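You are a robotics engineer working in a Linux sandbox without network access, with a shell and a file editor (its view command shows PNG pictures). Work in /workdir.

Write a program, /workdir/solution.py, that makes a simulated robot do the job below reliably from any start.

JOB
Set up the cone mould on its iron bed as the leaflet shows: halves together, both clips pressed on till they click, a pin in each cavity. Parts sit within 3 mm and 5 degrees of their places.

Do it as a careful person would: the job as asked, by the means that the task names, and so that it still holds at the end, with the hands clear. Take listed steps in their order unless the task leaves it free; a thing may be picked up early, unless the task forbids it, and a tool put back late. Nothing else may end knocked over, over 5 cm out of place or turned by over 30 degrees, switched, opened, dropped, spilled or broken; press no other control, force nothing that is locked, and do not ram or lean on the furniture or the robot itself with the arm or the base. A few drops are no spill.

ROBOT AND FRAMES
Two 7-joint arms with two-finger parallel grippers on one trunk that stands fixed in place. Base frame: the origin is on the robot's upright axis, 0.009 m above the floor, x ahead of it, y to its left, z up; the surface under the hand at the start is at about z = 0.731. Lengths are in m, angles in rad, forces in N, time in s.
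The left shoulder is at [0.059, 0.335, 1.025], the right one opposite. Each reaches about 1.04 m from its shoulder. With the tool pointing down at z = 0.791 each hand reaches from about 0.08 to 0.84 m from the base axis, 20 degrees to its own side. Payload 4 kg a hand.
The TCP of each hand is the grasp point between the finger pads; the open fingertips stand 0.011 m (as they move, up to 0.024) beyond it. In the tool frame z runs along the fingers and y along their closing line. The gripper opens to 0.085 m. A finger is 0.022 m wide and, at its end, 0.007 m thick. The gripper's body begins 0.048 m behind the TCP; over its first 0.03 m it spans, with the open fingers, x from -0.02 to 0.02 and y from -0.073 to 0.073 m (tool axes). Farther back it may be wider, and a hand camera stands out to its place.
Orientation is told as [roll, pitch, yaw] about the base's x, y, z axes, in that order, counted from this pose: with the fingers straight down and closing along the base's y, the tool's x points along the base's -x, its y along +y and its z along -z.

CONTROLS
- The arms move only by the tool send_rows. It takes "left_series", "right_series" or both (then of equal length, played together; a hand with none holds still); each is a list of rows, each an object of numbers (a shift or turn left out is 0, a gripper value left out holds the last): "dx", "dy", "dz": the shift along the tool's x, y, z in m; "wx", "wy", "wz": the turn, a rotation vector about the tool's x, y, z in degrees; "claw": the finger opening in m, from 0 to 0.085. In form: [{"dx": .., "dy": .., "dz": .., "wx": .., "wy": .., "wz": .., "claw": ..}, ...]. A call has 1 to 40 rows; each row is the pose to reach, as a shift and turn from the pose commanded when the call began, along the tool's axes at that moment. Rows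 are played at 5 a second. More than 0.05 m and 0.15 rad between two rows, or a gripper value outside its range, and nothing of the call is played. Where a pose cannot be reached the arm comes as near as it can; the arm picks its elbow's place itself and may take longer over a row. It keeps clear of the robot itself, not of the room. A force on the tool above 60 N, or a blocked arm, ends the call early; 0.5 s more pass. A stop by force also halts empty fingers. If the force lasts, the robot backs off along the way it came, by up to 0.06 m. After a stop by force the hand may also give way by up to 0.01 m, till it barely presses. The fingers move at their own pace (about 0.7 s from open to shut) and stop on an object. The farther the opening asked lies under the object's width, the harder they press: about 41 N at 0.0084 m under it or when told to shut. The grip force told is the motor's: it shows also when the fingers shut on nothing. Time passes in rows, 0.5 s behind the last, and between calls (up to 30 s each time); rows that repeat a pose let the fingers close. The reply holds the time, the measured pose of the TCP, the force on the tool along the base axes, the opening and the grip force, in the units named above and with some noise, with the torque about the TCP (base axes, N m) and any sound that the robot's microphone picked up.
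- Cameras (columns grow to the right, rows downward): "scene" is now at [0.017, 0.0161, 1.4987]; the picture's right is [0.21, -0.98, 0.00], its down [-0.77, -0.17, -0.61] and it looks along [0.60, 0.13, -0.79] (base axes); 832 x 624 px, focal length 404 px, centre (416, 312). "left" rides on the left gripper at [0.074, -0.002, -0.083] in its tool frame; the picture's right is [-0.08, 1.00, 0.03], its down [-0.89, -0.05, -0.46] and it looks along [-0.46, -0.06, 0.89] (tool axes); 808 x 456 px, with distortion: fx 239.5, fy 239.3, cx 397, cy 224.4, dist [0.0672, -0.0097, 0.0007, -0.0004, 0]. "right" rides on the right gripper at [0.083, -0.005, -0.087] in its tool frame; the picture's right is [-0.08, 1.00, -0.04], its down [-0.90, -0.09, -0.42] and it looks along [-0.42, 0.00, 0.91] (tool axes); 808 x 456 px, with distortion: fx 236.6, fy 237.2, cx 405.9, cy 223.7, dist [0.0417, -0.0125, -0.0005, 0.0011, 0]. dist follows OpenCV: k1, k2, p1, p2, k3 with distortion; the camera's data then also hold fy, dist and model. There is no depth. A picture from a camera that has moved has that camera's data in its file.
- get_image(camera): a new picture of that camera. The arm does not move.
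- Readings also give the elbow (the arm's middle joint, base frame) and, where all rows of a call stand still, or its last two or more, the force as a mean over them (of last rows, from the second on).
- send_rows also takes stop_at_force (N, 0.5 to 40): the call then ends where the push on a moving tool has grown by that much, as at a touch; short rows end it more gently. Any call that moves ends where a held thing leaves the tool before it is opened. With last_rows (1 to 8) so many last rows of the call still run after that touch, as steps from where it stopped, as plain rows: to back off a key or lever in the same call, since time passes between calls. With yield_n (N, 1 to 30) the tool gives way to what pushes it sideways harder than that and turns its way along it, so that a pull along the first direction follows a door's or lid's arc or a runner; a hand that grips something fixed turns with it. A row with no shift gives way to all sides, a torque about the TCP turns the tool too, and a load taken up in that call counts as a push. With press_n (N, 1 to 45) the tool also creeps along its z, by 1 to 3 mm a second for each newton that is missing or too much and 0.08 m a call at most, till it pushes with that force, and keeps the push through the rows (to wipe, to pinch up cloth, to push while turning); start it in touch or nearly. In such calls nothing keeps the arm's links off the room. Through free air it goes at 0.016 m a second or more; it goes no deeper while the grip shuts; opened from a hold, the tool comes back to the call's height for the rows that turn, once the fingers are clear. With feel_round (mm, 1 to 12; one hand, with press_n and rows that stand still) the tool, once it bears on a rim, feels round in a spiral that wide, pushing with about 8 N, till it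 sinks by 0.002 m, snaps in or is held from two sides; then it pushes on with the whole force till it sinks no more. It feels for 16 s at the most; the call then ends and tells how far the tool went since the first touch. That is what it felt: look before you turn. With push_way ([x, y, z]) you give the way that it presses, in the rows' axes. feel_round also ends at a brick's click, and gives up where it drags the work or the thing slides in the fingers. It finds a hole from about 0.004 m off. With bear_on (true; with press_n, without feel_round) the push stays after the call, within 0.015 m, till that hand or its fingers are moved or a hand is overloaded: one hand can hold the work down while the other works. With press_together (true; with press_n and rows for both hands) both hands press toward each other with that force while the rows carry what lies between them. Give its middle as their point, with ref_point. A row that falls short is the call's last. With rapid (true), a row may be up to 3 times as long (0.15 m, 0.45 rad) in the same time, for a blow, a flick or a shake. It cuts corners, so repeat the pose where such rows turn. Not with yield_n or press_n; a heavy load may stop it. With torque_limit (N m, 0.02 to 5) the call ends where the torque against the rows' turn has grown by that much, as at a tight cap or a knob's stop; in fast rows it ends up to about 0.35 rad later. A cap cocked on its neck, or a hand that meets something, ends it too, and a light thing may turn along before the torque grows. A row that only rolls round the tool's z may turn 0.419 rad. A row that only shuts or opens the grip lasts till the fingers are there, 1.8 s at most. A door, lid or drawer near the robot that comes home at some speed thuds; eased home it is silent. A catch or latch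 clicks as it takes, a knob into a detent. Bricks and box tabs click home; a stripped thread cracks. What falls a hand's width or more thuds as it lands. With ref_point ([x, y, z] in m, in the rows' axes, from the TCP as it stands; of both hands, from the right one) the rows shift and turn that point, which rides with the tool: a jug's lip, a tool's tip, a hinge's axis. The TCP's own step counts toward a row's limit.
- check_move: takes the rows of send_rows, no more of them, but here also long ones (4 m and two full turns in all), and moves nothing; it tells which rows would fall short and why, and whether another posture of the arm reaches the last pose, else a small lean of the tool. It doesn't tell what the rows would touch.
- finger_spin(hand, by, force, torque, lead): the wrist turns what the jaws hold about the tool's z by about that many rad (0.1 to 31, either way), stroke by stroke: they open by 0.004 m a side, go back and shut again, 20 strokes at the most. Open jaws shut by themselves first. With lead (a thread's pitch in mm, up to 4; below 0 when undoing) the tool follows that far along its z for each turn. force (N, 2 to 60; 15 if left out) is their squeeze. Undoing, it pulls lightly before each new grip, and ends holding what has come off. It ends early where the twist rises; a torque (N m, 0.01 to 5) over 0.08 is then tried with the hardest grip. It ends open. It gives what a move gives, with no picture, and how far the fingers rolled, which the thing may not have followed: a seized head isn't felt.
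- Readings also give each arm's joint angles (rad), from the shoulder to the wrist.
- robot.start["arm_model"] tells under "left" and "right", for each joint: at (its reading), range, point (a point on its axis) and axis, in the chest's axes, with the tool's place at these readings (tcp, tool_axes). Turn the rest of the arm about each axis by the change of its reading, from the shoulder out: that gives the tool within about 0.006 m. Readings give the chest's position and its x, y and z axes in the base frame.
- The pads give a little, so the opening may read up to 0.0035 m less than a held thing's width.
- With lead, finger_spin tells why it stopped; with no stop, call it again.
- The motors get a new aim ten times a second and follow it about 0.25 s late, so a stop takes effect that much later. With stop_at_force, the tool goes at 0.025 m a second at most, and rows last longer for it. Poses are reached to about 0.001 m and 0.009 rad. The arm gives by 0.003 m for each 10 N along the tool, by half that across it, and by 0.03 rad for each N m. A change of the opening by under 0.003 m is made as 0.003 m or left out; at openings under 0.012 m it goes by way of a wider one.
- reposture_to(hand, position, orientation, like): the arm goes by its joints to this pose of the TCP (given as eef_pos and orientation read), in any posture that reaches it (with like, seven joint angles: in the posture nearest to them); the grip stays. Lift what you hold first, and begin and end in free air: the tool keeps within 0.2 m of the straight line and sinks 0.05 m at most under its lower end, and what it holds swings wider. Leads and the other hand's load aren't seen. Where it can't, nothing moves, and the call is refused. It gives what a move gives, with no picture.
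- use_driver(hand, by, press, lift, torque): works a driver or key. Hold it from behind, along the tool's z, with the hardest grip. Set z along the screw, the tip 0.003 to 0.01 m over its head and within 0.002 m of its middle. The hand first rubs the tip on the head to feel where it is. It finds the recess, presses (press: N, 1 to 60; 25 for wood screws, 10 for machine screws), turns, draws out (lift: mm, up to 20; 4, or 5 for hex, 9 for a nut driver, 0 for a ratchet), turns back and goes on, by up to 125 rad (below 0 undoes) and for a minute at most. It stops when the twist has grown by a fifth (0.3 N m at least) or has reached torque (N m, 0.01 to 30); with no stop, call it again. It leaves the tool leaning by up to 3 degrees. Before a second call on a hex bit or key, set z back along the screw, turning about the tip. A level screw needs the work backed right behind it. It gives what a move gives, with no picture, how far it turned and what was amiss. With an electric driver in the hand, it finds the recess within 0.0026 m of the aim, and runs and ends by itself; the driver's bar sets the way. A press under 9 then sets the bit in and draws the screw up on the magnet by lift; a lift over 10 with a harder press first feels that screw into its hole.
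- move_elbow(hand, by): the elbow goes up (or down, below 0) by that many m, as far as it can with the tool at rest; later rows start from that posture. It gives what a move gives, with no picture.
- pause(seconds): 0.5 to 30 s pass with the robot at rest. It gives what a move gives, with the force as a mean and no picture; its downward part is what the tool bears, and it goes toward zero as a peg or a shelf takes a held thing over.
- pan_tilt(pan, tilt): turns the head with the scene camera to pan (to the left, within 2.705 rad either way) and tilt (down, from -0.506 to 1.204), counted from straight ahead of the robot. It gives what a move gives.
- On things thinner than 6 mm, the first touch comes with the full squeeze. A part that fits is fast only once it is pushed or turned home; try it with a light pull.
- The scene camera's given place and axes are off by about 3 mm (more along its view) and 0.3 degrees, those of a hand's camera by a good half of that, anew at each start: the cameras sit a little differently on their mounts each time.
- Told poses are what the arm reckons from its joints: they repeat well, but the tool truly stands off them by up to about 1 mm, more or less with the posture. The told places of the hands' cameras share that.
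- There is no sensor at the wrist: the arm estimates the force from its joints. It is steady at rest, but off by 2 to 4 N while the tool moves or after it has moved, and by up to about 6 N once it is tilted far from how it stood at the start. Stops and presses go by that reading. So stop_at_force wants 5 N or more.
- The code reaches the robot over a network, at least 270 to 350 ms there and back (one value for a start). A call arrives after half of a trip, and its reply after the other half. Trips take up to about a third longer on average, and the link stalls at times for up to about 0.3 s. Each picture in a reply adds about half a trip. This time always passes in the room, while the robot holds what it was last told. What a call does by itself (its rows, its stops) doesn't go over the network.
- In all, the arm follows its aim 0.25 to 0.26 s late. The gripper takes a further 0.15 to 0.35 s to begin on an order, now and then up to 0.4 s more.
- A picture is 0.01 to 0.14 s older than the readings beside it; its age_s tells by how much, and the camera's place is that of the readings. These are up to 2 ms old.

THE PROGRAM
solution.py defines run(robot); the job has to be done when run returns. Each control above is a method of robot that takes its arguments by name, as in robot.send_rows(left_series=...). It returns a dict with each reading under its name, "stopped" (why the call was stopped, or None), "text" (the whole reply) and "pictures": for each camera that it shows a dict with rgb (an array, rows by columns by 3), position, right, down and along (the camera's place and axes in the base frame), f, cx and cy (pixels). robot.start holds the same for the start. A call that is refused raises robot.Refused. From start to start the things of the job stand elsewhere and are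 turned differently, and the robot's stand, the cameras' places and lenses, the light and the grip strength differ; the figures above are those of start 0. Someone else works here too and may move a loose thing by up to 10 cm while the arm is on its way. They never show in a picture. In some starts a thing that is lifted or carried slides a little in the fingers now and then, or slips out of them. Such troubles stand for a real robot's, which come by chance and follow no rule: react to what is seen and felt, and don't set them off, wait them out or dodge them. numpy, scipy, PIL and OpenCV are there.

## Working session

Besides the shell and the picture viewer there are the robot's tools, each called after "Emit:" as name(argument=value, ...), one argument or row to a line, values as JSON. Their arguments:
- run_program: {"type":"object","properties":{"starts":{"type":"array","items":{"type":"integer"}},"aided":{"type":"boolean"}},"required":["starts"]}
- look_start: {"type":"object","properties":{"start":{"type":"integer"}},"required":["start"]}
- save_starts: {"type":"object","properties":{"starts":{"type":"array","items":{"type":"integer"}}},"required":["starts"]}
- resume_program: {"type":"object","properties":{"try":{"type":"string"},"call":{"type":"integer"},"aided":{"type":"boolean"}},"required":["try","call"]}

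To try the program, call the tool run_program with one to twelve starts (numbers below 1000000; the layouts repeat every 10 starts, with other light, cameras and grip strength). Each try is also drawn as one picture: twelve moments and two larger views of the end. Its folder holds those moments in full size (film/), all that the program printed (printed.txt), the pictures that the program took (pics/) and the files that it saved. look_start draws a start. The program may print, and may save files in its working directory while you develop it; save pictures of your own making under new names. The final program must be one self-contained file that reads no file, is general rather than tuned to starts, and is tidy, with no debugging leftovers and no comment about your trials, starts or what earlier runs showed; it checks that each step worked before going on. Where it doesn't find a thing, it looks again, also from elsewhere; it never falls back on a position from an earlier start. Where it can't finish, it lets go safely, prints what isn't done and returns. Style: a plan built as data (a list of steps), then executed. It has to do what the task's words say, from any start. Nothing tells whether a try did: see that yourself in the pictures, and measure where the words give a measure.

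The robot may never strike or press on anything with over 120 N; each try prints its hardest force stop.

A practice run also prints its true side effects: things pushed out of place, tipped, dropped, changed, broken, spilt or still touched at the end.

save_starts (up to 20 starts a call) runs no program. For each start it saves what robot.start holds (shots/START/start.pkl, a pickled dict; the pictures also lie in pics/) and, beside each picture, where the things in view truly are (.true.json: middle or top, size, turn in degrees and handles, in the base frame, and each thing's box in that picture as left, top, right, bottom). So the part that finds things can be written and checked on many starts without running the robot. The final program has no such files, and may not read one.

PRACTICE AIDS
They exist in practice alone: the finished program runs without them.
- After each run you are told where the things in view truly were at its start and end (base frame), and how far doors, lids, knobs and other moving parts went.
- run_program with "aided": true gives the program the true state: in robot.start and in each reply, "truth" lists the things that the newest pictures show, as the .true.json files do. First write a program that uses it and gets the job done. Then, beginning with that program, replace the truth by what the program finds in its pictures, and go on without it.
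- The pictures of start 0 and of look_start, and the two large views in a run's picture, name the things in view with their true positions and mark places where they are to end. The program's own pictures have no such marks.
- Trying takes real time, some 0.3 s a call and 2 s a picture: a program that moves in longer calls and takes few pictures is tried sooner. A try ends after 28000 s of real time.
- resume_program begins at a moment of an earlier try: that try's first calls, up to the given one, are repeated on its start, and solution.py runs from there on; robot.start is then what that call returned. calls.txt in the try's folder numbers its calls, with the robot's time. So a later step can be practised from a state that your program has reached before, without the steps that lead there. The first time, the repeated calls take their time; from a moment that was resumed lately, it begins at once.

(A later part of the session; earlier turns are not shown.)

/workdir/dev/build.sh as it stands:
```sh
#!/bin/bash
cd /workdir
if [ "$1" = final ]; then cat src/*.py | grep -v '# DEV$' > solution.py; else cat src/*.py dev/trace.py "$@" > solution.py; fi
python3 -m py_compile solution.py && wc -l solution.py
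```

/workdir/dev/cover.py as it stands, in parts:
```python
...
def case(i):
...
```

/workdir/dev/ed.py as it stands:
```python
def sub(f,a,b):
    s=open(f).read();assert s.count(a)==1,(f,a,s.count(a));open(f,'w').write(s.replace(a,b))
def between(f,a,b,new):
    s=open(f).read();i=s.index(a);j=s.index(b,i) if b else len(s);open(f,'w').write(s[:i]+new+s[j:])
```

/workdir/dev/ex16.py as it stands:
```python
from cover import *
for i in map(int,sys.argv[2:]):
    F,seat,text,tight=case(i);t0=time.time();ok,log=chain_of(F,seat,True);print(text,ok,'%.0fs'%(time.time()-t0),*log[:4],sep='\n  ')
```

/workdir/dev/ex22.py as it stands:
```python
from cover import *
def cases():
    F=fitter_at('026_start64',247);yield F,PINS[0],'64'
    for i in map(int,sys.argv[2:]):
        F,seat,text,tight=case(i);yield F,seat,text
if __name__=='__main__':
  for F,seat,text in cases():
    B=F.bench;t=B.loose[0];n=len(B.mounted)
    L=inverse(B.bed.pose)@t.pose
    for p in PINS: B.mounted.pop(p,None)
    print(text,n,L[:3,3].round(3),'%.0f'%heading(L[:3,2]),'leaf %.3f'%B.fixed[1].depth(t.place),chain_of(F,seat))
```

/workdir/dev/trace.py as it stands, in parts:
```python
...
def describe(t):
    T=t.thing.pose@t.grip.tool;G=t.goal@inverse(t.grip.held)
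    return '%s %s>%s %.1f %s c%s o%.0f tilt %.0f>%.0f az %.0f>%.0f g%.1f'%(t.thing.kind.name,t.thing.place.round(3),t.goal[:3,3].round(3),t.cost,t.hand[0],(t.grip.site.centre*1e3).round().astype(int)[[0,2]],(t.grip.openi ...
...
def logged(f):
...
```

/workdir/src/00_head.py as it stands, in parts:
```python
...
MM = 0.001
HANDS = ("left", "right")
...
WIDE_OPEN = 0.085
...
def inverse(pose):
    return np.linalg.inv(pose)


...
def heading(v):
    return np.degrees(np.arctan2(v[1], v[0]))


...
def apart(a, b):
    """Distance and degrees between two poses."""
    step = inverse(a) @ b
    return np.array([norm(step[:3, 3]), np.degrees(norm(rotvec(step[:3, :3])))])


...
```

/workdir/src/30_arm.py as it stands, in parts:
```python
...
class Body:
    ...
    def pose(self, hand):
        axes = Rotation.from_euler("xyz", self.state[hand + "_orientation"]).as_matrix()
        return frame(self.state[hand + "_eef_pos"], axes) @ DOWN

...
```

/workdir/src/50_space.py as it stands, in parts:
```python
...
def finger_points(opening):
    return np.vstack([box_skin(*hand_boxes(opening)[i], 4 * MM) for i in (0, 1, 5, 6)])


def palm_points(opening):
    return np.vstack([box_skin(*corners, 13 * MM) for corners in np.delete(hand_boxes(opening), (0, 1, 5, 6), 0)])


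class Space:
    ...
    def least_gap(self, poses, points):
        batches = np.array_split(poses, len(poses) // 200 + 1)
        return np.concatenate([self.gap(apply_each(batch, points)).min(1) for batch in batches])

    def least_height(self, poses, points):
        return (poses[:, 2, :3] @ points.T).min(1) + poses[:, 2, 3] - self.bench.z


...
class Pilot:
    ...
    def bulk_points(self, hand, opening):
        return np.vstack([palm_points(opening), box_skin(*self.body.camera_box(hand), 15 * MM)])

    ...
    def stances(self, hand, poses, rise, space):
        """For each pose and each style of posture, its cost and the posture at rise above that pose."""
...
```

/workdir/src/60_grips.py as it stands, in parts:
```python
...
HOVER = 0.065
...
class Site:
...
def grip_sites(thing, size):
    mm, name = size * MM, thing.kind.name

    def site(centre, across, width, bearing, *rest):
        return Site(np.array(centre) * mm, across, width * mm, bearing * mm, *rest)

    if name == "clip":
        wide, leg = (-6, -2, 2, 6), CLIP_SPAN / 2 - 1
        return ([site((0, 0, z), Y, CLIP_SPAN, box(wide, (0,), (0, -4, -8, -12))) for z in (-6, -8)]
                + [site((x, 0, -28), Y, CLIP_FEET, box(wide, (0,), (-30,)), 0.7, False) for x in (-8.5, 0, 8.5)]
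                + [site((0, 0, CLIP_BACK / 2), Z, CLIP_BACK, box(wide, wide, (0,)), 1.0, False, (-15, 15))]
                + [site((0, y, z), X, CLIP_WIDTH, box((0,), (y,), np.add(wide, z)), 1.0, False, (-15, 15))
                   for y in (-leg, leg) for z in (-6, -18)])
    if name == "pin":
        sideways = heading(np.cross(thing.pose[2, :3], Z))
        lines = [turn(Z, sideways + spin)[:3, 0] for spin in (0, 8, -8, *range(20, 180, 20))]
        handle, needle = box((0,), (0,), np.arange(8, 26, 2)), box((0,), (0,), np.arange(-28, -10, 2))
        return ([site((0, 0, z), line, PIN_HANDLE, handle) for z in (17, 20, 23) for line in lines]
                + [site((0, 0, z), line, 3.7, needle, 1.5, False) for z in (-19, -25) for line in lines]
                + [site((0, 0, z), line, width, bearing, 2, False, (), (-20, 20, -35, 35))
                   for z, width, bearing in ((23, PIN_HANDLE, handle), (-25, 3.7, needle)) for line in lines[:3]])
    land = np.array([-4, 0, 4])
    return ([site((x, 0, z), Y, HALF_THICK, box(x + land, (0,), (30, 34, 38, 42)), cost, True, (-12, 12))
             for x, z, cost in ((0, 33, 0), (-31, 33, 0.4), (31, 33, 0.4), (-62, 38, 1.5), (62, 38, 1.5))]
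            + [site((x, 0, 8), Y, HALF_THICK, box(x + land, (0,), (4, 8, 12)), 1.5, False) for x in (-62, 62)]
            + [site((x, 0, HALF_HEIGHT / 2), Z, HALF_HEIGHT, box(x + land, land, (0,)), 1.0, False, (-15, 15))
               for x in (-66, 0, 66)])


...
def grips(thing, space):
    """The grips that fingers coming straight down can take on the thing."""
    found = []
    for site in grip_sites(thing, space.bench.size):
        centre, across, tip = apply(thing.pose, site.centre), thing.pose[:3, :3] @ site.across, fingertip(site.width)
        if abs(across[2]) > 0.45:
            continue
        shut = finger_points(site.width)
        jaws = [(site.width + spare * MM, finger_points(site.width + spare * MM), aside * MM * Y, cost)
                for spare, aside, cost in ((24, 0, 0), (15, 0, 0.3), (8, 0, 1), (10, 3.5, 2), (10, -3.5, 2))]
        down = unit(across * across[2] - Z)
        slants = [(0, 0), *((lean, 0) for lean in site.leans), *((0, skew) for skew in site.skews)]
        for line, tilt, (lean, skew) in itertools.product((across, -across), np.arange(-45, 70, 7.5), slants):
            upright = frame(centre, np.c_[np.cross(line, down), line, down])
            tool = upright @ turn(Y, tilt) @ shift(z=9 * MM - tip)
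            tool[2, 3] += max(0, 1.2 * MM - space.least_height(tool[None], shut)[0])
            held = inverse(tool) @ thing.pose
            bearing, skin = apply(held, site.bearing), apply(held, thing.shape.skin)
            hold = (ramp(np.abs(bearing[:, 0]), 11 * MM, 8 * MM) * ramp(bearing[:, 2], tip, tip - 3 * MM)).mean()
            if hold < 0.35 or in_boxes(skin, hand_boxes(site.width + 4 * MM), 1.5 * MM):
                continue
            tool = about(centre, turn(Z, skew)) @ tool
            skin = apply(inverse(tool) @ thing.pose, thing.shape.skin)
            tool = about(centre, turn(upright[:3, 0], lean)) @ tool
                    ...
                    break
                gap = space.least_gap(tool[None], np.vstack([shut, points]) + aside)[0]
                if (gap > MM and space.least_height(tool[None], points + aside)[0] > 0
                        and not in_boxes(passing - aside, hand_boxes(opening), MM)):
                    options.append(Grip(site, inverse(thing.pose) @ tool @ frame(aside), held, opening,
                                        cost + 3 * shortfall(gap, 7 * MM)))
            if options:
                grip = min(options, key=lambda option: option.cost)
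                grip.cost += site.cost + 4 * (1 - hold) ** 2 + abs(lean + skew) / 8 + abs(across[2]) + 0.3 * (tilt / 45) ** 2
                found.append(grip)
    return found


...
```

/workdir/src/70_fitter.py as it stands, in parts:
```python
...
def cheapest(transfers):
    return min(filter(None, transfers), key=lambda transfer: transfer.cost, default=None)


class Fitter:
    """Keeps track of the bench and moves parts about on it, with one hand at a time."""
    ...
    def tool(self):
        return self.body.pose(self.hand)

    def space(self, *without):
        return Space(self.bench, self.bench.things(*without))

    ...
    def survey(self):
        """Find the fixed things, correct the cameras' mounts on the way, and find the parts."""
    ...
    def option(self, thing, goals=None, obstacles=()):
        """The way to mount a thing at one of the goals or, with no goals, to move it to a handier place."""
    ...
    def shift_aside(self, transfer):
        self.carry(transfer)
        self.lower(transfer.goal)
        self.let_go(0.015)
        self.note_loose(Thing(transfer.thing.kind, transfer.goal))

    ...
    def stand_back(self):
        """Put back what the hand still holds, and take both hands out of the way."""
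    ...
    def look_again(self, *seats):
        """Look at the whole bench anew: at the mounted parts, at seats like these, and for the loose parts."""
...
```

```bash
cd /workdir && cat dev/drop.py; cat > /tmp/e.py <<'E'
import sys;sys.path.insert(0,'dev')
from ed import *
f='src/60_grips.py'
sub(f,"""(-25, 3.7, needle)) for line in lines[:3]])""","""(-25, 3.7, needle)) for line in lines[:3]]
                + [site((0, 0, -8.25), Z, 70.9, np.zeros((1, 3)), 6, False, (-7, 7), (-12, 12))])""")
sub(f,"for spare, aside, cost in ((24, 0, 0), (15, 0, 0.3), (8, 0, 1), (10, 3.5, 2), (10, -3.5, 2))]","for spare, aside, cost in ((24, 0, 0), (14, 0, 0.3), (8, 0, 1), (10, 3.5, 2), (10, -3.5, 2))\n                if site.width + spare * MM < WIDE_OPEN + 2 * MM]")
E
python3 /tmp/e.py; export OMP_NUM_THREADS=1 OPENBLAS_NUM_THREADS=1; BEHIND=1 python3 dev/ex16.py pin 7 17 33 47 57;  BEHIND=1 python3 dev/ex22.py pin 7 17 33 47 57
```

```text
_check=Fitter.check_load;_dropped=Counter();_rng=[]
DROPS={'dark half':1,'pale half':1,'clip':1,'pin':2}
def check(self,view):
    if not _rng: _rng.append(np.random.default_rng(int(self.bench.size*1e6)))
    r=_rng[0];name=self.load.kind.name
    if _dropped[name]<DROPS[name] and r.random()<0.6:
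        _dropped[name]+=1
        d=r.uniform(-1,1,2)*(0.05,0.04)-(0,0.02)
        self.move(self.bench.along(*d,0.015)@about(self.tool[:3,3],turn(r.normal(size=3),r.uniform(0,15)))@self.body.aims[self.hand])
        self.body.jaws(self.hand,WIDE_OPEN)
        raise Setback('TEST DROP')
    _check(self,view)
Fitter.check_load=check
run=logged(run)
7 pin rest0 leaflet 7 [0.76 0.01]
  False
  6s
17 pin rest0 bed 2 [0.73 0.19]
  False
  6s
33 pin rest0 bed 6 [0.76 0.15]
  False
  19s
  r
47 pin rest2 bed 8 [0.74 0.08]
  False
  5s
57 pin rest0 bed 10 [0.74 0.09]
  False
  6s
64 7 [0.006 0.059 0.014] 37 leaf 0.125 (True, ['a8.9', 'M1.0'])
7 pin rest0 leaflet 7 [0.76 0.01] 5 [0.097 0.059 0.012] -145 leaf 0.023 (False, [])
17 pin rest0 bed 2 [0.73 0.19] 7 [-0.083  0.043  0.012] 166 leaf 0.018 (False, [])
33 pin rest0 bed 6 [0.76 0.15] 6 [0.011 0.046 0.012] -174 leaf 0.106 (False, ['r'])
47 pin rest2 bed 8 [0.74 0.08] 5 [0.034 0.049 0.011] 9 leaf 0.025 (False, [])
57 pin rest0 bed 10 [0.74 0.09] 4 [0.025 0.051 0.012] 176 leaf 0.022 (False, [])
```

```bash
cd /workdir && cat > dev/ex24.py <<'E'
from cover import *
for i in map(int,sys.argv[2:]):
    F,seat,text,tight=case(i);B=F.bench;t=B.loose[0]
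    S=F.space(t);G=[g for g in grips(t,S) if g.site.width>0.05];print(text,len(G),B.size)
    for g in sorted(G,key=lambda g:g.cost)[:60:6]:
        T=t.pose@g.tool
        print('%.1f o%.0f tilt %.0f az %.0f roll %.0f'%(g.cost,(g.opening-g.site.width)/MM,np.degrees(np.arcsin(T[2,0])),heading(T[:3,0]),np.degrees(np.arcsin(T[2,1]))),'fing',S.least_gap(T[None],finger_points(g.opening)),'palm',S.least_gap(T[None],palm_points(g.opening)),'bulk',S.least_gap(T[None],F.pilot.bulk_points('left',g.opening)),[F.pilot.stances(h,T[None],HOVER,S)[0].min().round(1).item() for h in HANDS])
E
BEHIND=1 python3 dev/ex24.py pin 17 33 57; grep -n "def leaflet_face" -A14 src/10_shapes.py
```

```text
17 pin rest0 bed 2 [0.73 0.19] 0 0.9370427383044967
33 pin rest0 bed 6 [0.76 0.15] 0 0.9316460870236811
57 pin rest0 bed 10 [0.74 0.09] 0 0.9370427383044967
163:def leaflet_face(across, up):
164-    """Points on the leaflet's leaning front, which stands on the x axis."""
165-    return np.array([(x, 0.34 * v, 0.94 * v) for x in across for v in up])
166-
167-
168-def leaflet_shape(size):
169-    front = leaflet_face((-200, 200), (0, 268))[[0, 1, 3, 2]]
170-    return Shape([np.vstack([front, box((-200, 200), (183,), (0,))])], loop(front), size)
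171-
172-
173-def fingertip(opening):
174-    """How far the fingertips stand beyond the TCP; they swing on a link as the jaws close."""
175-    return np.sqrt(0.0575 ** 2 - (opening / 2 - 0.0057) ** 2) - 0.033
176-
177-
```

```bash
cd /workdir && cat > /tmp/e.py <<'E'
import sys;sys.path.insert(0,'dev')
from ed import *
f='src/60_grips.py'
sub(f,"tool[2, 3] += max(0, 1.2 * MM - space.least_height(tool[None], shut)[0])","tool[:3, 3] += down / down[2] * max(0, 1.2 * MM - space.least_height(tool[None], shut)[0])")
E
python3 /tmp/e.py; export OMP_NUM_THREADS=1 OPENBLAS_NUM_THREADS=1; BEHIND=1 python3 dev/ex24.py pin 17 33 57; BEHIND=1 python3 dev/ex16.py pin 7 17 33 47 57
```

```text
17 pin rest0 bed 2 [0.73 0.19] 4 0.9370427383044967
11.0 o14 tilt 15 az -180 roll -13 fing [0.0015] palm [-0.0005] bulk [-0.0005] [inf, inf]
33 pin rest0 bed 6 [0.76 0.15] 36 0.9316460870236811
8.4 o14 tilt 0 az -170 roll -13 fing [0.0015] palm [-0.0005] bulk [-0.0005] [0.2, inf]
8.6 o14 tilt -7 az 179 roll -13 fing [0.0055] palm [0.0055] bulk [0.0055] [0.2, inf]
9.1 o14 tilt 67 az 175 roll -6 fing [0.0075] palm [-0.0005] bulk [-0.0005] [inf, inf]
9.4 o14 tilt 64 az 149 roll -13 fing [0.013] palm [-0.0005] bulk [-0.0005] [inf, inf]
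9.5 o14 tilt 7 az 10 roll 6 fing [0.0015] palm [-0.0005] bulk [-0.0005] [0.2, inf]
9.7 o14 tilt 64 az 161 roll -13 fing [0.0045] palm [-0.0005] bulk [-0.0005] [inf, inf]
57 pin rest0 bed 10 [0.74 0.09] 32 0.9370427383044967
7.8 o14 tilt -0 az -178 roll -13 fing [0.0025] palm [0.0035] bulk [0.0035] [1.6, inf]
8.0 o14 tilt -7 az -177 roll -6 fing [0.0045] palm [0.0025] bulk [0.0025] [0.4, inf]
8.4 o14 tilt 15 az 178 roll -13 fing [0.0035] palm [-0.0005] bulk [-0.0005] [inf, inf]
8.9 o14 tilt -15 az -175 roll -13 fing [0.0035] palm [0.0015] bulk [0.0015] [0.6, inf]
9.4 o14 tilt 7 az -168 roll -13 fing [0.0025] palm [0.0035] bulk [0.0035] [inf, inf]
11.8 o8 tilt 44 az -179 roll -13 fing [0.0015] palm [-0.0005] bulk [-0.0005] [inf, inf]
7 pin rest0 leaflet 7 [0.76 0.01]
  False
  5s
17 pin rest0 bed 2 [0.73 0.19]
  False
  5s
33 pin rest0 bed 6 [0.76 0.15]
  True
  10s
  pin [0.756 0.152 0.744]>[0.52  0.09  0.744] 9.9 l c[ 0 -8] o14 tilt -13>-13 az -92>-0 g8.8
  pin [0.52  0.09  0.744]>[0.709 0.175 0.784] 1.8 r c[ 0 21] o24 tilt -23>80 az 0>-11 g0.7
47 pin rest2 bed 8 [0.74 0.08]
  False
  5s
57 pin rest0 bed 10 [0.74 0.09]
  True
  11s
  pin [0.744 0.085 0.752]>[0.523 0.071 0.752] 10.8 l c[ 0 -8] o14 tilt -15>18 az -58>-45 g7.9
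  pin [0.523 0.071 0.752]>[0.695 0.062 0.793] 1.4 r c[ 0 19] o24 tilt -22>80 az 0>15 g0.1
```

```bash
cd /workdir && cat > dev/odd.py <<'E'
_grips=grips
def run(robot):
    global grips
    F=Fitter(robot);F.survey()
    def skew(t,g): return apart(g.tool,inverse(g.held))[1]
    def roll(t,g): return abs((t.pose@g.tool)[2,1])
    tests={'len':lambda t,g:g.site.width>0.05 and skew(t,g)<1,'lenskew':lambda t,g:g.site.width>0.05 and skew(t,g)>1,
      'h35':lambda t,g:0.01<g.site.width<0.02 and skew(t,g)>30,'n35':lambda t,g:g.site.width<0.01 and skew(t,g)>30,
      'roll':lambda t,g:0.01<g.site.width<0.02 and roll(t,g)>0.1 and skew(t,g)<1,'h20roll':lambda t,g:0.01<g.site.width<0.02 and 10<skew(t,g)<30 and roll(t,g)>0.1,
      'roll20':lambda t,g:0.01<g.site.width<0.02 and roll(t,g)>0.25}
    for name,f in tests.items():
        grips=lambda t,s:[g for g in _grips(t,s) if f(t,g)]
        try:
            tr=cheapest(F.option(t) for t in F.bench.loose if t.kind.name=='pin' and t.resting)
            print('standing',name,tr and describe(tr)[45:])
            if tr: F.shift_aside(tr)
        except Setback as e:
            print('standing FAIL',e);F.stand_back();F.look_again()
run=logged(run)
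E
dev/build.sh dev/odd.py
```

```text
2349 solution.py
```

Emit:
run_program(
  starts=[40,43,48],
  aided=true,
)

```text
start 40: the program ran to its end; ended at 383 s after 120 calls; force stops 0; side effects: none; picture: runs/027_start40/film.png
truly, at the start (base frame, m): dark mould half middle [0.476, -0.156, 0.755], turned 55.0 degrees; pale mould half middle [0.82, 0.22, 0.755], turned 81.0 degrees; piercing pin middle [0.503, 0.12, 0.746], turned 167.0 degrees; piercing pin middle [0.528, 0.264, 0.746], turned -68.0 degrees; piercing pin middle [0.716, -0.022, 0.746], turned 125.0 degrees; piercing pin middle [0.619, 0.11, 0.746], turned -76.0 degrees; red spring clip middle [0.715, -0.184, 0.739], turned 167.0 degrees; red spring clip middle [0.779, -0.032, 0.739], turned 0.0 degrees; ring burr middle [0.561, -0.5, 0.742], turned -110.0 degrees; burr spindle middle [0.697, -0.516, 0.81], turned -91.0 degrees
truly, at the end (base frame, m): dark mould half middle [0.476, -0.156, 0.755], turned 55.0 degrees; pale mould half middle [0.82, 0.22, 0.755], turned 81.0 degrees; piercing pin middle [0.537, 0.095, 0.746], turned -90.0 degrees; piercing pin middle [0.458, 0.176, 0.746], turned -90.0 degrees; piercing pin middle [0.398, 0.096, 0.746], turned 134.0 degrees; piercing pin middle [0.476, 0.014, 0.746], turned 134.0 degrees
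#17 standing len .4 l c[ 0 -8] o14 tilt -15>-15 az 45>30 g6.5
#33 standing lenskew .2 l c[ 0 -8] o14 tilt -6>-13 az -103>-0 g7.4
#48 standing h35 ] 13.8 l c[ 0 23] o24 tilt 68>68 az 30>25 g8.8
#66 standing n35 ] 7.4 r c[  0 -25] o24 tilt -7>-8 az -16>-0 g6.7
#84 standing roll .2 l c[ 0 17] o24 tilt 11>11 az 69>47 g0.1
#102 standing h20roll None
#102 standing roll20 ] 3.4 r c[ 0 20] o8 tilt -19>-19 az 85>95 g2.1

start 43: the program ran to its end; ended at 281 s after 97 calls; force stops 0; side effects: none; picture: runs/027_start43/film.png
truly, at the start (base frame, m): dark mould half middle [0.651, 0.041, 0.753], turned 121.0 degrees; pale mould half middle [0.925, 0.491, 0.753], turned -27.0 degrees; piercing pin middle [0.519, 0.263, 0.745], turned -92.0 degrees; piercing pin middle [0.593, 0.196, 0.745], turned 179.0 degrees; piercing pin middle [0.649, 0.34, 0.745], turned 154.0 degrees; piercing pin middle [0.572, 0.482, 0.745], turned 136.0 degrees; red spring clip middle [0.722, -0.102, 0.739], turned -157.0 degrees; red spring clip middle [0.605, -0.237, 0.739], turned -144.0 degrees; ring burr middle [0.72, -0.29, 0.742], turned -77.0 degrees; burr spindle middle [0.803, -0.271, 0.809], turned -86.0 degrees; powder drawer middle [0.67, -0.408, 0.747], turned -73.0 degrees
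truly, at the end (base frame, m): dark mould half middle [0.651, 0.041, 0.753], turned 121.0 degrees; pale mould half middle [0.925, 0.491, 0.753], turned -27.0 degrees; piercing pin middle [0.491, 0.081, 0.745], turned 43.0 degrees; piercing pin middle [0.496, 0.003, 0.745], turned -84.0 degrees; piercing pin middle [0.527, 0.162, 0.745], turned -78.0 degrees; piercing pin middle [0.572, 0.482, 0.745], turned 136.0 degrees; red spring clip middle [0.722, -0.102, 0.739], turned -157.0 degrees; red spring clip middle [0.605, -0.237, 0.739], turned -144.0 degrees
#17 standing len .4 l c[ 0 -8] o14 tilt -13>-13 az -2>0 g6.5
#34 standing lenskew .4 l c[ 0 -8] o14 tilt 6>13 az -91>0 g7.4
#51 standing h35 None
#51 standing n35 .3 l c[  0 -23] o24 tilt 24>36 az 55>53 g6.7
#66 standing roll .9 l c[ 0 19] o24 tilt 11>11 az 43>48 g0.2
#82 standing h20roll .1 l c[ 0 22] o24 tilt -8>-12 az 132>92 g5.0
#97 standing roll20 None

start 48: the program ran to its end; ended at 337 s after 104 calls; force stops 0; side effects: none; picture: runs/027_start48/film.png
truly, at the start (base frame, m): dark mould half middle [0.58, 0.215, 0.76], turned 91.0 degrees; pale mould half middle [0.617, -0.124, 0.76], turned -70.0 degrees; piercing pin middle [0.523, 0.008, 0.752], turned -17.0 degrees; piercing pin middle [0.734, 0.223, 0.752], turned 31.0 degrees; piercing pin middle [0.621, 0.372, 0.752], turned 50.0 degrees; piercing pin middle [0.713, 0.055, 0.752], turned 138.0 degrees; red spring clip middle [0.787, -0.079, 0.746], turned -103.0 degrees; red spring clip middle [0.709, -0.177, 0.746], turned -119.0 degrees; powder drawer middle [0.638, -0.538, 0.754], turned -93.0 degrees; ring burr middle [0.669, -0.441, 0.749], turned -47.0 degrees; burr spindle middle [0.761, -0.38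, 0.819], turned -86.0 degrees; brass hopper middle [0.789, -0.459, 0.764], turned -86.0 degrees; green bridge bar middle [0.671, -0.857, 0.744], turned -90.0 degrees
truly, at the end (base frame, m): dark mould half middle [0.58, 0.215, 0.76], turned 91.0 degrees; pale mould half middle [0.617, -0.124, 0.76], turned -70.0 degrees; piercing pin middle [0.5, 0.063, 0.752], turned 71.0 degrees; piercing pin middle [0.456, 0.145, 0.752], turned -83.0 degrees; piercing pin middle [0.621, 0.372, 0.752], turned 50.0 degrees; piercing pin middle [0.491, -0.013, 0.752], turned -103.0 degrees; red spring clip middle [0.787, -0.079, 0.746], turned -103.0 degrees; red spring clip middle [0.709, -0.177, 0.746], turned -119.0 degrees
#17 standing len l c[ 0 -8] o14 tilt 15>-18 az 43>45 g6.6
#34 standing lenskew ] 8.6 l c[ 0 -8] o14 tilt 10>-18 az 70>45 g7.5
#51 standing h35 None
#51 standing n35 .2 l c[  0 -24] o24 tilt -23>-30 az 35>42 g6.7
#67 standing roll ] 1.1 r c[ 0 19] o24 tilt -11>-14 az -47>59 g0.2
#86 standing h20roll ] 6.4 l c[ 0 22] o24 tilt -11>-11 az -88>48 g5.1
#104 standing roll20 None
```

```bash
cd /workdir && for s in 40 43 48; do grep "^load\|^left q" runs/027_start$s/log.txt | paste - - | cut -c1-110; done
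```

```text
load q0.62 [0.6 0.2 0.1] 0.8 q0.57 [0.4 0.4 0.4] 2.4	left q0.70 [0.4 0.2]
load q0.25 [-0.3 -0.2 -0.1] 0.6 q0.31 [-2.8 -0.3  3.1] 2.9	left q0.65 [0.3 0.1]
load q0.22 [-0.  -0.1  0. ] 0.0 q0.28 [1.  0.4 3.7] 0.7	left q0.68 [ 4.9 11.2]
load q0.64 [ 0.9 -0.  -0.4] 0.4 q0.65 [ 1.3  0.  -1.2] 0.6	left q0.68 [0.7 0.9]
load q0.61 [-0.3  0.3 -0.9] 0.1 q0.64 [ 0.1  0.3 -1.5] 0.3	left q0.61 [0.9 1. ]
load q0.68 [ 0.2  0.4 -0.2] 0.3 q0.70 [ 0.5  0.4 -0.6] 0.4	left q0.72 [0.4 0.3]
load q0.66 [-1.4 -0.3 -0.6] 0.3 q0.69 [-2.5 -0.2  0.6] 1.2	left q0.63 [2.  0.1]
load q0.31 [ 0.4 -0.1  0.2] 0.4 q0.34 [-3.5 -0.2  5.2] 4.0	left q0.69 [5.7 4.7]
load q0.57 [-0.5  0.6 -0.7] 0.4 q0.57 [ 0.2  0.5 -1.7] 1.5	left q0.71 [2.  1.2]
load q0.73 [-0.2 -0.1 -0. ] 0.0 q0.73 [-0.4 -0.1  0.1] 0.0	left q0.76 [0.  0.6]
load q0.55 [-0.1  0.1 -0.1] 0.1 q0.49 [-0.1  0.1  0.7] 4.2	left q0.70 [2.8 3.1]
load q0.61 [-0.   0.5 -0.1] 0.2 q0.62 [-0.2  0.5  0.1] 2.8	left q0.72 [0.9 0.5]
load q0.37 [0.6 0.3 0.2] 0.4 q0.35 [-1.6  0.4  3.3] 2.3	left q0.65 [2.1 0.3]
load q0.60 [ 1.5 -0.1 -1.5] 0.5 q0.59 [ 1.8  0.1 -2.2] 0.4	left q0.66 [3.4 2.8]
load q0.56 [-0.3 -0.2 -0.4] 0.7 q0.54 [ 0.2 -0.2 -0.9] 1.3	left q0.71 [2.  1.4]
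load q0.34 [0.5 0.2 0.5] 0.1 q0.45 [-1.7  0.3 -1. ] 2.4	left q0.68 [3.2 2.4]
```

```bash
cd /workdir && sed -i 's|abs(lean + skew) / 8 + abs(across\[2\])|abs(lean + skew) / 8 + 4 * abs(across[2])|' src/60_grips.py && export OMP_NUM_THREADS=1 OPENBLAS_NUM_THREADS=1 && python3 dev/cover.py pin 60 && python3 dev/cover.py clip 40; dev/build.sh dev/main.py
```

```text
tight 39 39 open 21 21
FAIL 28 clip rest0 leaflet 6 [ 0.96 -0.21] 2s 
tight 29 30 open 10 10
2331 solution.py
```

Emit:
run_program(
  starts=[64,70,71,72,73,74,75,76,77,78,79],
)

```text
start 64: the program ran to its end; ended at 667 s after 239 calls; force stops 0; side effects: none; picture: runs/028_start64/film.png
truly, at the start (base frame, m): dark mould half middle [0.709, 0.095, 0.773], turned -22.0 degrees; pale mould half middle [0.763, -0.212, 0.773], turned 90.0 degrees; piercing pin middle [0.759, 0.249, 0.792], turned -40.0 degrees; piercing pin middle [0.843, 0.147, 0.765], turned -117.0 degrees; piercing pin middle [0.666, 0.311, 0.765], turned -93.0 degrees; piercing pin middle [0.829, -0.093, 0.765], turned 8.0 degrees; red spring clip middle [0.545, -0.205, 0.757], turned -136.0 degrees; red spring clip middle [0.639, -0.412, 0.757], turned 86.0 degrees; ring burr middle [0.575, -0.508, 0.761], turned -75.0 degrees; burr spindle middle [0.747, -0.479, 0.827], turned -90.0 degrees
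truly, at the end (base frame, m): dark mould half middle [0.69, -0.043, 0.783], turned -90.0 degrees; pale mould half middle [0.674, -0.043, 0.783], turned -90.0 degrees; piercing pin middle [0.685, -0.091, 0.799], turned -80.0 degrees; piercing pin middle [0.685, -0.027, 0.799], turned 74.0 degrees; piercing pin middle [0.685, -0.059, 0.799], turned 73.0 degrees; piercing pin middle [0.685, 0.006, 0.799], turned 85.0 degrees; red spring clip middle [0.684, -0.12, 0.793], turned -90.0 degrees; red spring clip middle [0.685, 0.034, 0.793], turned -90.0 degrees; ring burr middle [0.575, -0.508, 0.761], turned -75.0 degrees
#187 put a pin in cavity 1: the hand was stopped: stopped in row 5 (right hand): the held thing left the tool; the commanded pose is now the measured one
#239 The cone mould is set up.

start 70: the program ran to its end; ended at 704 s after 250 calls; force stops 0; side effects: none; picture: runs/028_start70/film.png
truly, at the start (base frame, m): dark mould half middle [0.476, -0.156, 0.755], turned 55.0 degrees; pale mould half middle [0.82, 0.22, 0.755], turned 81.0 degrees; piercing pin middle [0.503, 0.12, 0.746], turned 167.0 degrees; piercing pin middle [0.528, 0.264, 0.746], turned -68.0 degrees; piercing pin middle [0.716, -0.022, 0.746], turned 125.0 degrees; piercing pin middle [0.619, 0.11, 0.746], turned -76.0 degrees; red spring clip middle [0.715, -0.184, 0.739], turned 167.0 degrees; red spring clip middle [0.779, -0.032, 0.739], turned 0.0 degrees; ring burr middle [0.561, -0.5, 0.742], turned -110.0 degrees; burr spindle middle [0.697, -0.516, 0.81], turned -91.0 degrees
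truly, at the end (base frame, m): dark mould half middle [0.643, -0.081, 0.765], turned -91.0 degrees; pale mould half middle [0.628, -0.081, 0.765], turned -91.0 degrees; piercing pin middle [0.638, -0.097, 0.779], turned 68.0 degrees; piercing pin middle [0.638, -0.065, 0.779], turned 74.0 degrees; piercing pin middle [0.638, -0.034, 0.779], turned 179.0 degrees; piercing pin middle [0.637, -0.128, 0.779], turned 73.0 degrees; red spring clip middle [0.639, -0.006, 0.774], turned 90.0 degrees; red spring clip middle [0.637, -0.156, 0.774], turned -90.0 degrees; ring burr middle [0.561, -0.5, 0.742], turned -110.0 degrees
#250 The cone mould is set up.

start 71: the program ran to its end; ended at 783 s after 287 calls; force stops 0; side effects: none; picture: runs/028_start71/film.png
truly, at the start (base frame, m): dark mould half middle [0.457, 0.092, 0.754], turned -95.0 degrees; pale mould half middle [0.675, -0.144, 0.754], turned -117.0 degrees; piercing pin middle [0.689, 0.32, 0.746], turned 127.0 degrees; piercing pin middle [0.497, 0.326, 0.746], turned 148.0 degrees; piercing pin middle [0.63, 0.134, 0.746], turned 81.0 degrees; piercing pin middle [0.584, 0.198, 0.746], turned 88.0 degrees; red spring clip middle [0.735, -0.006, 0.739], turned 95.0 degrees; red spring clip middle [0.51, -0.144, 0.739], turned -89.0 degrees; burr spindle middle [0.68, -0.449, 0.805], turned -92.0 degrees; mould leaflet middle [0.909, -0.038, 0.869], turned -97.0 degrees; ring burr middle [0.498, -0.469, 0.743], turned -144.0 degrees
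truly, at the end (base frame, m): dark mould half middle [0.639, -0.011, 0.764], turned -92.0 degrees; pale mould half middle [0.623, -0.011, 0.764], turned -92.0 degrees; piercing pin middle [0.633, -0.026, 0.778], turned 90.0 degrees; piercing pin middle [0.631, -0.056, 0.778], turned 74.0 degrees; piercing pin middle [0.634, 0.004, 0.778], turned 22.0 degrees; piercing pin middle [0.635, 0.034, 0.778], turned 72.0 degrees; red spring clip middle [0.63, -0.084, 0.773], turned -92.0 degrees; red spring clip middle [0.636, 0.062, 0.773], turned -91.0 degrees; ring burr middle [0.498, -0.469, 0.743], turned -144.0 degrees; powder drawer middle [0.598, -0.533, 0.748], turned -54.0 degrees
#68 put the left clip on: the hand was stopped: stopped in row 6 (left hand): the held thing left the tool; the commanded pose is now the measured one
#121 put the right clip on: the left arm was stopped on its way: stopped (left hand): the held thing left the tool; the commanded pose is now the measured 
#216 put a pin in cavity 2: the hand was stopped: stopped in row 5 (left hand): the held thing left the tool; the commanded pose is now the measured one
#286 The cone mould is set up.

start 72: the program ran to its end; ended at 682 s after 259 calls; force stops 0; side effects: none; picture: runs/028_start72/film.png
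truly, at the start (base frame, m): dark mould half middle [0.465, -0.27, 0.762], turned 18.0 degrees; pale mould half middle [0.735, 0.054, 0.762], turned -57.0 degrees; piercing pin middle [0.487, -0.036, 0.754], turned -156.0 degrees; piercing pin middle [0.929, 0.168, 0.754], turned 81.0 degrees; piercing pin middle [0.518, 0.054, 0.754], turned 5.0 degrees; piercing pin middle [0.752, -0.093, 0.754], turned 10.0 degrees; red spring clip middle [0.63, -0.273, 0.747], turned -155.0 degrees; red spring clip middle [0.608, -0.392, 0.747], turned 19.0 degrees; ring burr middle [0.546, -0.49, 0.75], turned -119.0 degrees; burr spindle middle [0.696, -0.535, 0.815], turned -93.0 degrees; powder drawer middle [0.539, -0.619, 0.756], turned -146.0 degrees; brass hopper middle [0.799, -0.64, 0.767], turned -102.0 degrees
truly, at the end (base frame, m): dark mould half middle [0.657, -0.098, 0.772], turned -93.0 degrees; pale mould half middle [0.641, -0.097, 0.772], turned -93.0 degrees; piercing pin middle [0.651, -0.114, 0.787], turned 71.0 degrees; piercing pin middle [0.654, -0.05, 0.787], turned 74.0 degrees; piercing pin middle [0.65, -0.145, 0.787], turned 87.0 degrees; piercing pin middle [0.652, -0.082, 0.787], turned 72.0 degrees; red spring clip middle [0.655, -0.023, 0.781], turned -92.0 degrees; red spring clip middle [0.648, -0.172, 0.781], turned -93.0 degrees; ring burr middle [0.546, -0.49, 0.75], turned -119.0 degrees; powder drawer middle [0.539, -0.619, 0.756], turned -146.0 degrees
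#259 The cone mould is set up.

start 73: the program ran to its end; ended at 696 s after 256 calls; force stops 0; side effects: none; picture: runs/028_start73/film.png
truly, at the start (base frame, m): dark mould half middle [0.651, 0.041, 0.753], turned 121.0 degrees; pale mould half middle [0.925, 0.491, 0.753], turned -27.0 degrees; piercing pin middle [0.519, 0.263, 0.745], turned -92.0 degrees; piercing pin middle [0.593, 0.196, 0.745], turned 179.0 degrees; piercing pin middle [0.649, 0.34, 0.745], turned 154.0 degrees; piercing pin middle [0.572, 0.482, 0.745], turned 136.0 degrees; red spring clip middle [0.722, -0.102, 0.739], turned -157.0 degrees; red spring clip middle [0.605, -0.237, 0.739], turned -144.0 degrees; ring burr middle [0.72, -0.29, 0.742], turned -77.0 degrees; burr spindle middle [0.803, -0.271, 0.809], turned -86.0 degrees; powder drawer middle [0.67, -0.408, 0.747], turned -73.0 degrees
truly, at the end (base frame, m): dark mould half middle [0.715, 0.16, 0.762], turned -86.0 degrees; pale mould half middle [0.701, 0.159, 0.762], turned -86.0 degrees; piercing pin middle [0.709, 0.175, 0.776], turned 63.0 degrees; piercing pin middle [0.711, 0.146, 0.776], turned 63.0 degrees; piercing pin middle [0.707, 0.204, 0.776], turned 33.0 degrees; piercing pin middle [0.713, 0.117, 0.776], turned 86.0 degrees; red spring clip middle [0.705, 0.229, 0.771], turned 94.0 degrees; red spring clip middle [0.714, 0.091, 0.771], turned -87.0 degrees
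#254 The cone mould is set up.

start 74: the program ran to its end; ended at 635 s after 223 calls; force stops 0; side effects: none; picture: runs/028_start74/film.png
truly, at the start (base frame, m): dark mould half middle [0.709, 0.095, 0.773], turned -22.0 degrees; pale mould half middle [0.763, -0.212, 0.773], turned 90.0 degrees; piercing pin middle [0.759, 0.249, 0.792], turned -40.0 degrees; piercing pin middle [0.843, 0.147, 0.765], turned -117.0 degrees; piercing pin middle [0.666, 0.311, 0.765], turned -93.0 degrees; piercing pin middle [0.829, -0.093, 0.765], turned 8.0 degrees; red spring clip middle [0.545, -0.205, 0.757], turned -136.0 degrees; red spring clip middle [0.639, -0.412, 0.757], turned 86.0 degrees
truly, at the end (base frame, m): dark mould half middle [0.69, -0.043, 0.783], turned -90.0 degrees; pale mould half middle [0.674, -0.043, 0.783], turned -90.0 degrees; piercing pin middle [0.685, -0.091, 0.799], turned -29.0 degrees; piercing pin middle [0.684, -0.027, 0.799], turned 14.0 degrees; piercing pin middle [0.685, -0.059, 0.799], turned 71.0 degrees; piercing pin middle [0.685, 0.005, 0.799], turned 55.0 degrees; red spring clip middle [0.684, -0.12, 0.793], turned -90.0 degrees; red spring clip middle [0.685, 0.034, 0.793], turned -90.0 degrees; ring burr middle [0.575, -0.508, 0.761], turned -75.0 degrees
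#223 The cone mould is set up.

start 75: the program ran to its end; ended at 762 s after 258 calls; force stops 0; side effects: none; picture: runs/028_start75/film.png
truly, at the start (base frame, m): dark mould half middle [0.633, 0.272, 0.754], turned -31.0 degrees; pale mould half middle [0.515, -0.151, 0.754], turned 89.0 degrees; piercing pin middle [0.67, -0.1, 0.746], turned -15.0 degrees; piercing pin middle [0.733, -0.048, 0.746], turned -51.0 degrees; piercing pin middle [0.827, 0.187, 0.746], turned -128.0 degrees; piercing pin middle [0.423, -0.069, 0.746], turned -53.0 degrees; red spring clip middle [0.688, -0.221, 0.739], turned 145.0 degrees; red spring clip middle [0.606, -0.335, 0.739], turned -82.0 degrees; ring burr middle [0.469, -0.508, 0.743], turned -100.0 degrees; mould leaflet middle [0.883, -0.16, 0.864], turned -96.0 degrees; burr spindle middle [0.639, -0.541, 0.807], turned -96.0 degrees
truly, at the end (base frame, m): dark mould half middle [0.625, -0.103, 0.764], turned -96.0 degrees; pale mould half middle [0.609, -0.101, 0.764], turned -96.0 degrees; piercing pin middle [0.618, -0.118, 0.779], turned 90.0 degrees; piercing pin middle [0.624, -0.056, 0.779], turned 70.0 degrees; piercing pin middle [0.62, -0.087, 0.779], turned 69.0 degrees; piercing pin middle [0.614, -0.149, 0.779], turned 70.0 degrees; red spring clip middle [0.627, -0.029, 0.773], turned -95.0 degrees; red spring clip middle [0.612, -0.176, 0.773], turned -96.0 degrees; ring burr middle [0.469, -0.508, 0.743], turned -100.0 degrees; burr spindle middle [0.639, -0.541, 0.807], turned -96.0 degrees; powder drawer middle [0.498, -0.654, 0.747], turned -83.0 degrees
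#258 The cone mould is set up.

start 76: the program ran to its end; ended at 734 s after 266 calls; force stops 0; side effects: none; picture: runs/028_start76/film.png
truly, at the start (base frame, m): dark mould half middle [0.396, 0.32, 0.759], turned 20.0 degrees; pale mould half middle [0.81, -0.254, 0.759], turned -46.0 degrees; piercing pin middle [0.62, 0.235, 0.751], turned -71.0 degrees; piercing pin middle [0.756, 0.349, 0.751], turned 45.0 degrees; piercing pin middle [0.693, 0.01, 0.751], turned 171.0 degrees; piercing pin middle [0.558, 0.197, 0.751], turned -11.0 degrees; red spring clip middle [0.659, -0.19, 0.745], turned 5.0 degrees; red spring clip middle [0.545, -0.068, 0.745], turned -66.0 degrees
truly, at the end (base frame, m): dark mould half middle [0.653, 0.021, 0.768], turned -84.0 degrees; pale mould half middle [0.639, 0.02, 0.768], turned -84.0 degrees; piercing pin middle [0.647, 0.035, 0.782], turned 97.0 degrees; piercing pin middle [0.643, 0.064, 0.782], turned 82.0 degrees; piercing pin middle [0.649, 0.006, 0.782], turned 85.0 degrees; piercing pin middle [0.653, -0.023, 0.782], turned 97.0 degrees; red spring clip middle [0.656, -0.049, 0.777], turned -83.0 degrees; red spring clip middle [0.64, 0.09, 0.777], turned -83.0 degrees; ring burr middle [0.618, -0.427, 0.749], turned -111.0 degrees
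#266 The cone mould is set up.

start 77: the program ran to its end; ended at 981 s after 376 calls; force stops 0; side effects: none; picture: runs/028_start77/film.png
truly, at the start (base frame, m): dark mould half middle [0.551, 0.27, 0.762], turned -6.0 degrees; pale mould half middle [0.43, -0.068, 0.762], turned -140.0 degrees; piercing pin middle [0.498, 0.396, 0.755], turned -114.0 degrees; piercing pin middle [0.525, 0.14, 0.755], turned -78.0 degrees; piercing pin middle [0.693, 0.338, 0.755], turned -59.0 degrees; piercing pin middle [0.614, 0.43, 0.755], turned -175.0 degrees; red spring clip middle [0.689, -0.166, 0.748], turned -122.0 degrees; red spring clip middle [0.76, -0.246, 0.748], turned -56.0 degrees
truly, at the end (base frame, m): dark mould half middle [0.696, 0.106, 0.772], turned -85.0 degrees; pale mould half middle [0.681, 0.104, 0.772], turned -85.0 degrees; piercing pin middle [0.689, 0.12, 0.785], turned 80.0 degrees; piercing pin middle [0.695, 0.062, 0.785], turned 81.0 degrees; piercing pin middle [0.686, 0.149, 0.785], turned 113.0 degrees; piercing pin middle [0.691, 0.091, 0.785], turned 77.0 degrees; red spring clip middle [0.684, 0.174, 0.781], turned 96.0 degrees; red spring clip middle [0.697, 0.036, 0.781], turned -84.0 degrees; ring burr middle [0.627, -0.351, 0.752], turned -65.0 degrees
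#43 stand the pale half in front of it: the hand was stopped: stopped in row 5 (left hand): the held thing left the tool; the commanded pose is now the me
#101 stand the pale half in front of it: it has not worked
#319 put a pin in cavity 1: the hand was stopped: stopped in row 5 (left hand): the held thing left the tool; the commanded pose is now the measured one
#373 The cone mould is set up.

start 78: the program ran to its end; ended at 791 s after 276 calls; force stops 0; side effects: none; picture: runs/028_start78/film.png
truly, at the start (base frame, m): dark mould half middle [0.58, 0.215, 0.76], turned 91.0 degrees; pale mould half middle [0.617, -0.124, 0.76], turned -70.0 degrees; piercing pin middle [0.523, 0.008, 0.752], turned -17.0 degrees; piercing pin middle [0.734, 0.223, 0.752], turned 31.0 degrees; piercing pin middle [0.621, 0.372, 0.752], turned 50.0 degrees; piercing pin middle [0.713, 0.055, 0.752], turned 138.0 degrees; red spring clip middle [0.787, -0.079, 0.746], turned -103.0 degrees; red spring clip middle [0.709, -0.177, 0.746], turned -119.0 degrees
truly, at the end (base frame, m): dark mould half middle [0.669, 0.05, 0.77], turned -86.0 degrees; pale mould half middle [0.654, 0.049, 0.77], turned -86.0 degrees; piercing pin middle [0.668, 0.005, 0.784], turned 91.0 degrees; piercing pin middle [0.663, 0.065, 0.784], turned 81.0 degrees; piercing pin middle [0.661, 0.095, 0.784], turned 60.0 degrees; piercing pin middle [0.666, 0.035, 0.784], turned 128.0 degrees; red spring clip middle [0.669, -0.022, 0.779], turned -85.0 degrees; red spring clip middle [0.659, 0.122, 0.779], turned -85.0 degrees
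#276 The cone mould is set up.

start 79: the program ran to its end; ended at 999 s after 343 calls; force stops 0; side effects: none; picture: runs/028_start79/film.png
truly, at the start (base frame, m): dark mould half middle [0.501, -0.106, 0.761], turned 162.0 degrees; pale mould half middle [0.692, -0.178, 0.761], turned 50.0 degrees; piercing pin middle [0.542, 0.079, 0.754], turned -52.0 degrees; piercing pin middle [0.694, 0.177, 0.754], turned -69.0 degrees; piercing pin middle [0.676, 0.1, 0.754], turned 49.0 degrees; piercing pin middle [0.785, 0.076, 0.754], turned 60.0 degrees; red spring clip middle [0.526, -0.029, 0.747], turned -170.0 degrees; red spring clip middle [0.71, -0.292, 0.747], turned -116.0 degrees; burr spindle middle [0.674, -0.486, 0.816], turned -97.0 degrees; ring burr middle [0.528, -0.523, 0.751], turned -55.0 degrees
truly, at the end (base frame, m): dark mould half middle [0.667, -0.047, 0.77], turned -97.0 degrees; pale mould half middle [0.652, -0.045, 0.77], turned -97.0 degrees; piercing pin middle [0.657, -0.09, 0.784], turned 67.0 degrees; piercing pin middle [0.663, -0.032, 0.784], turned 112.0 degrees; piercing pin middle [0.66, -0.061, 0.784], turned 42.0 degrees; piercing pin middle [0.667, -0.004, 0.784], turned 70.0 degrees; red spring clip middle [0.67, 0.022, 0.779], turned 84.0 degrees; red spring clip middle [0.653, -0.115, 0.779], turned -97.0 degrees; ring burr middle [0.528, -0.523, 0.751], turned -55.0 degrees; powder drawer middle [0.553, -0.605, 0.756], turned -74.0 degrees; burr spindle middle [0.674, -0.486, 0.816], turned -97.0 degrees
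#41 stand the dark half on the bed: the hand was stopped: stopped in row 5 (left hand): the held thing left the tool; the commanded pose is now the measur
#231 put a pin in cavity 2: the jaws missed the pin
#343 The cone mould is set up.
```

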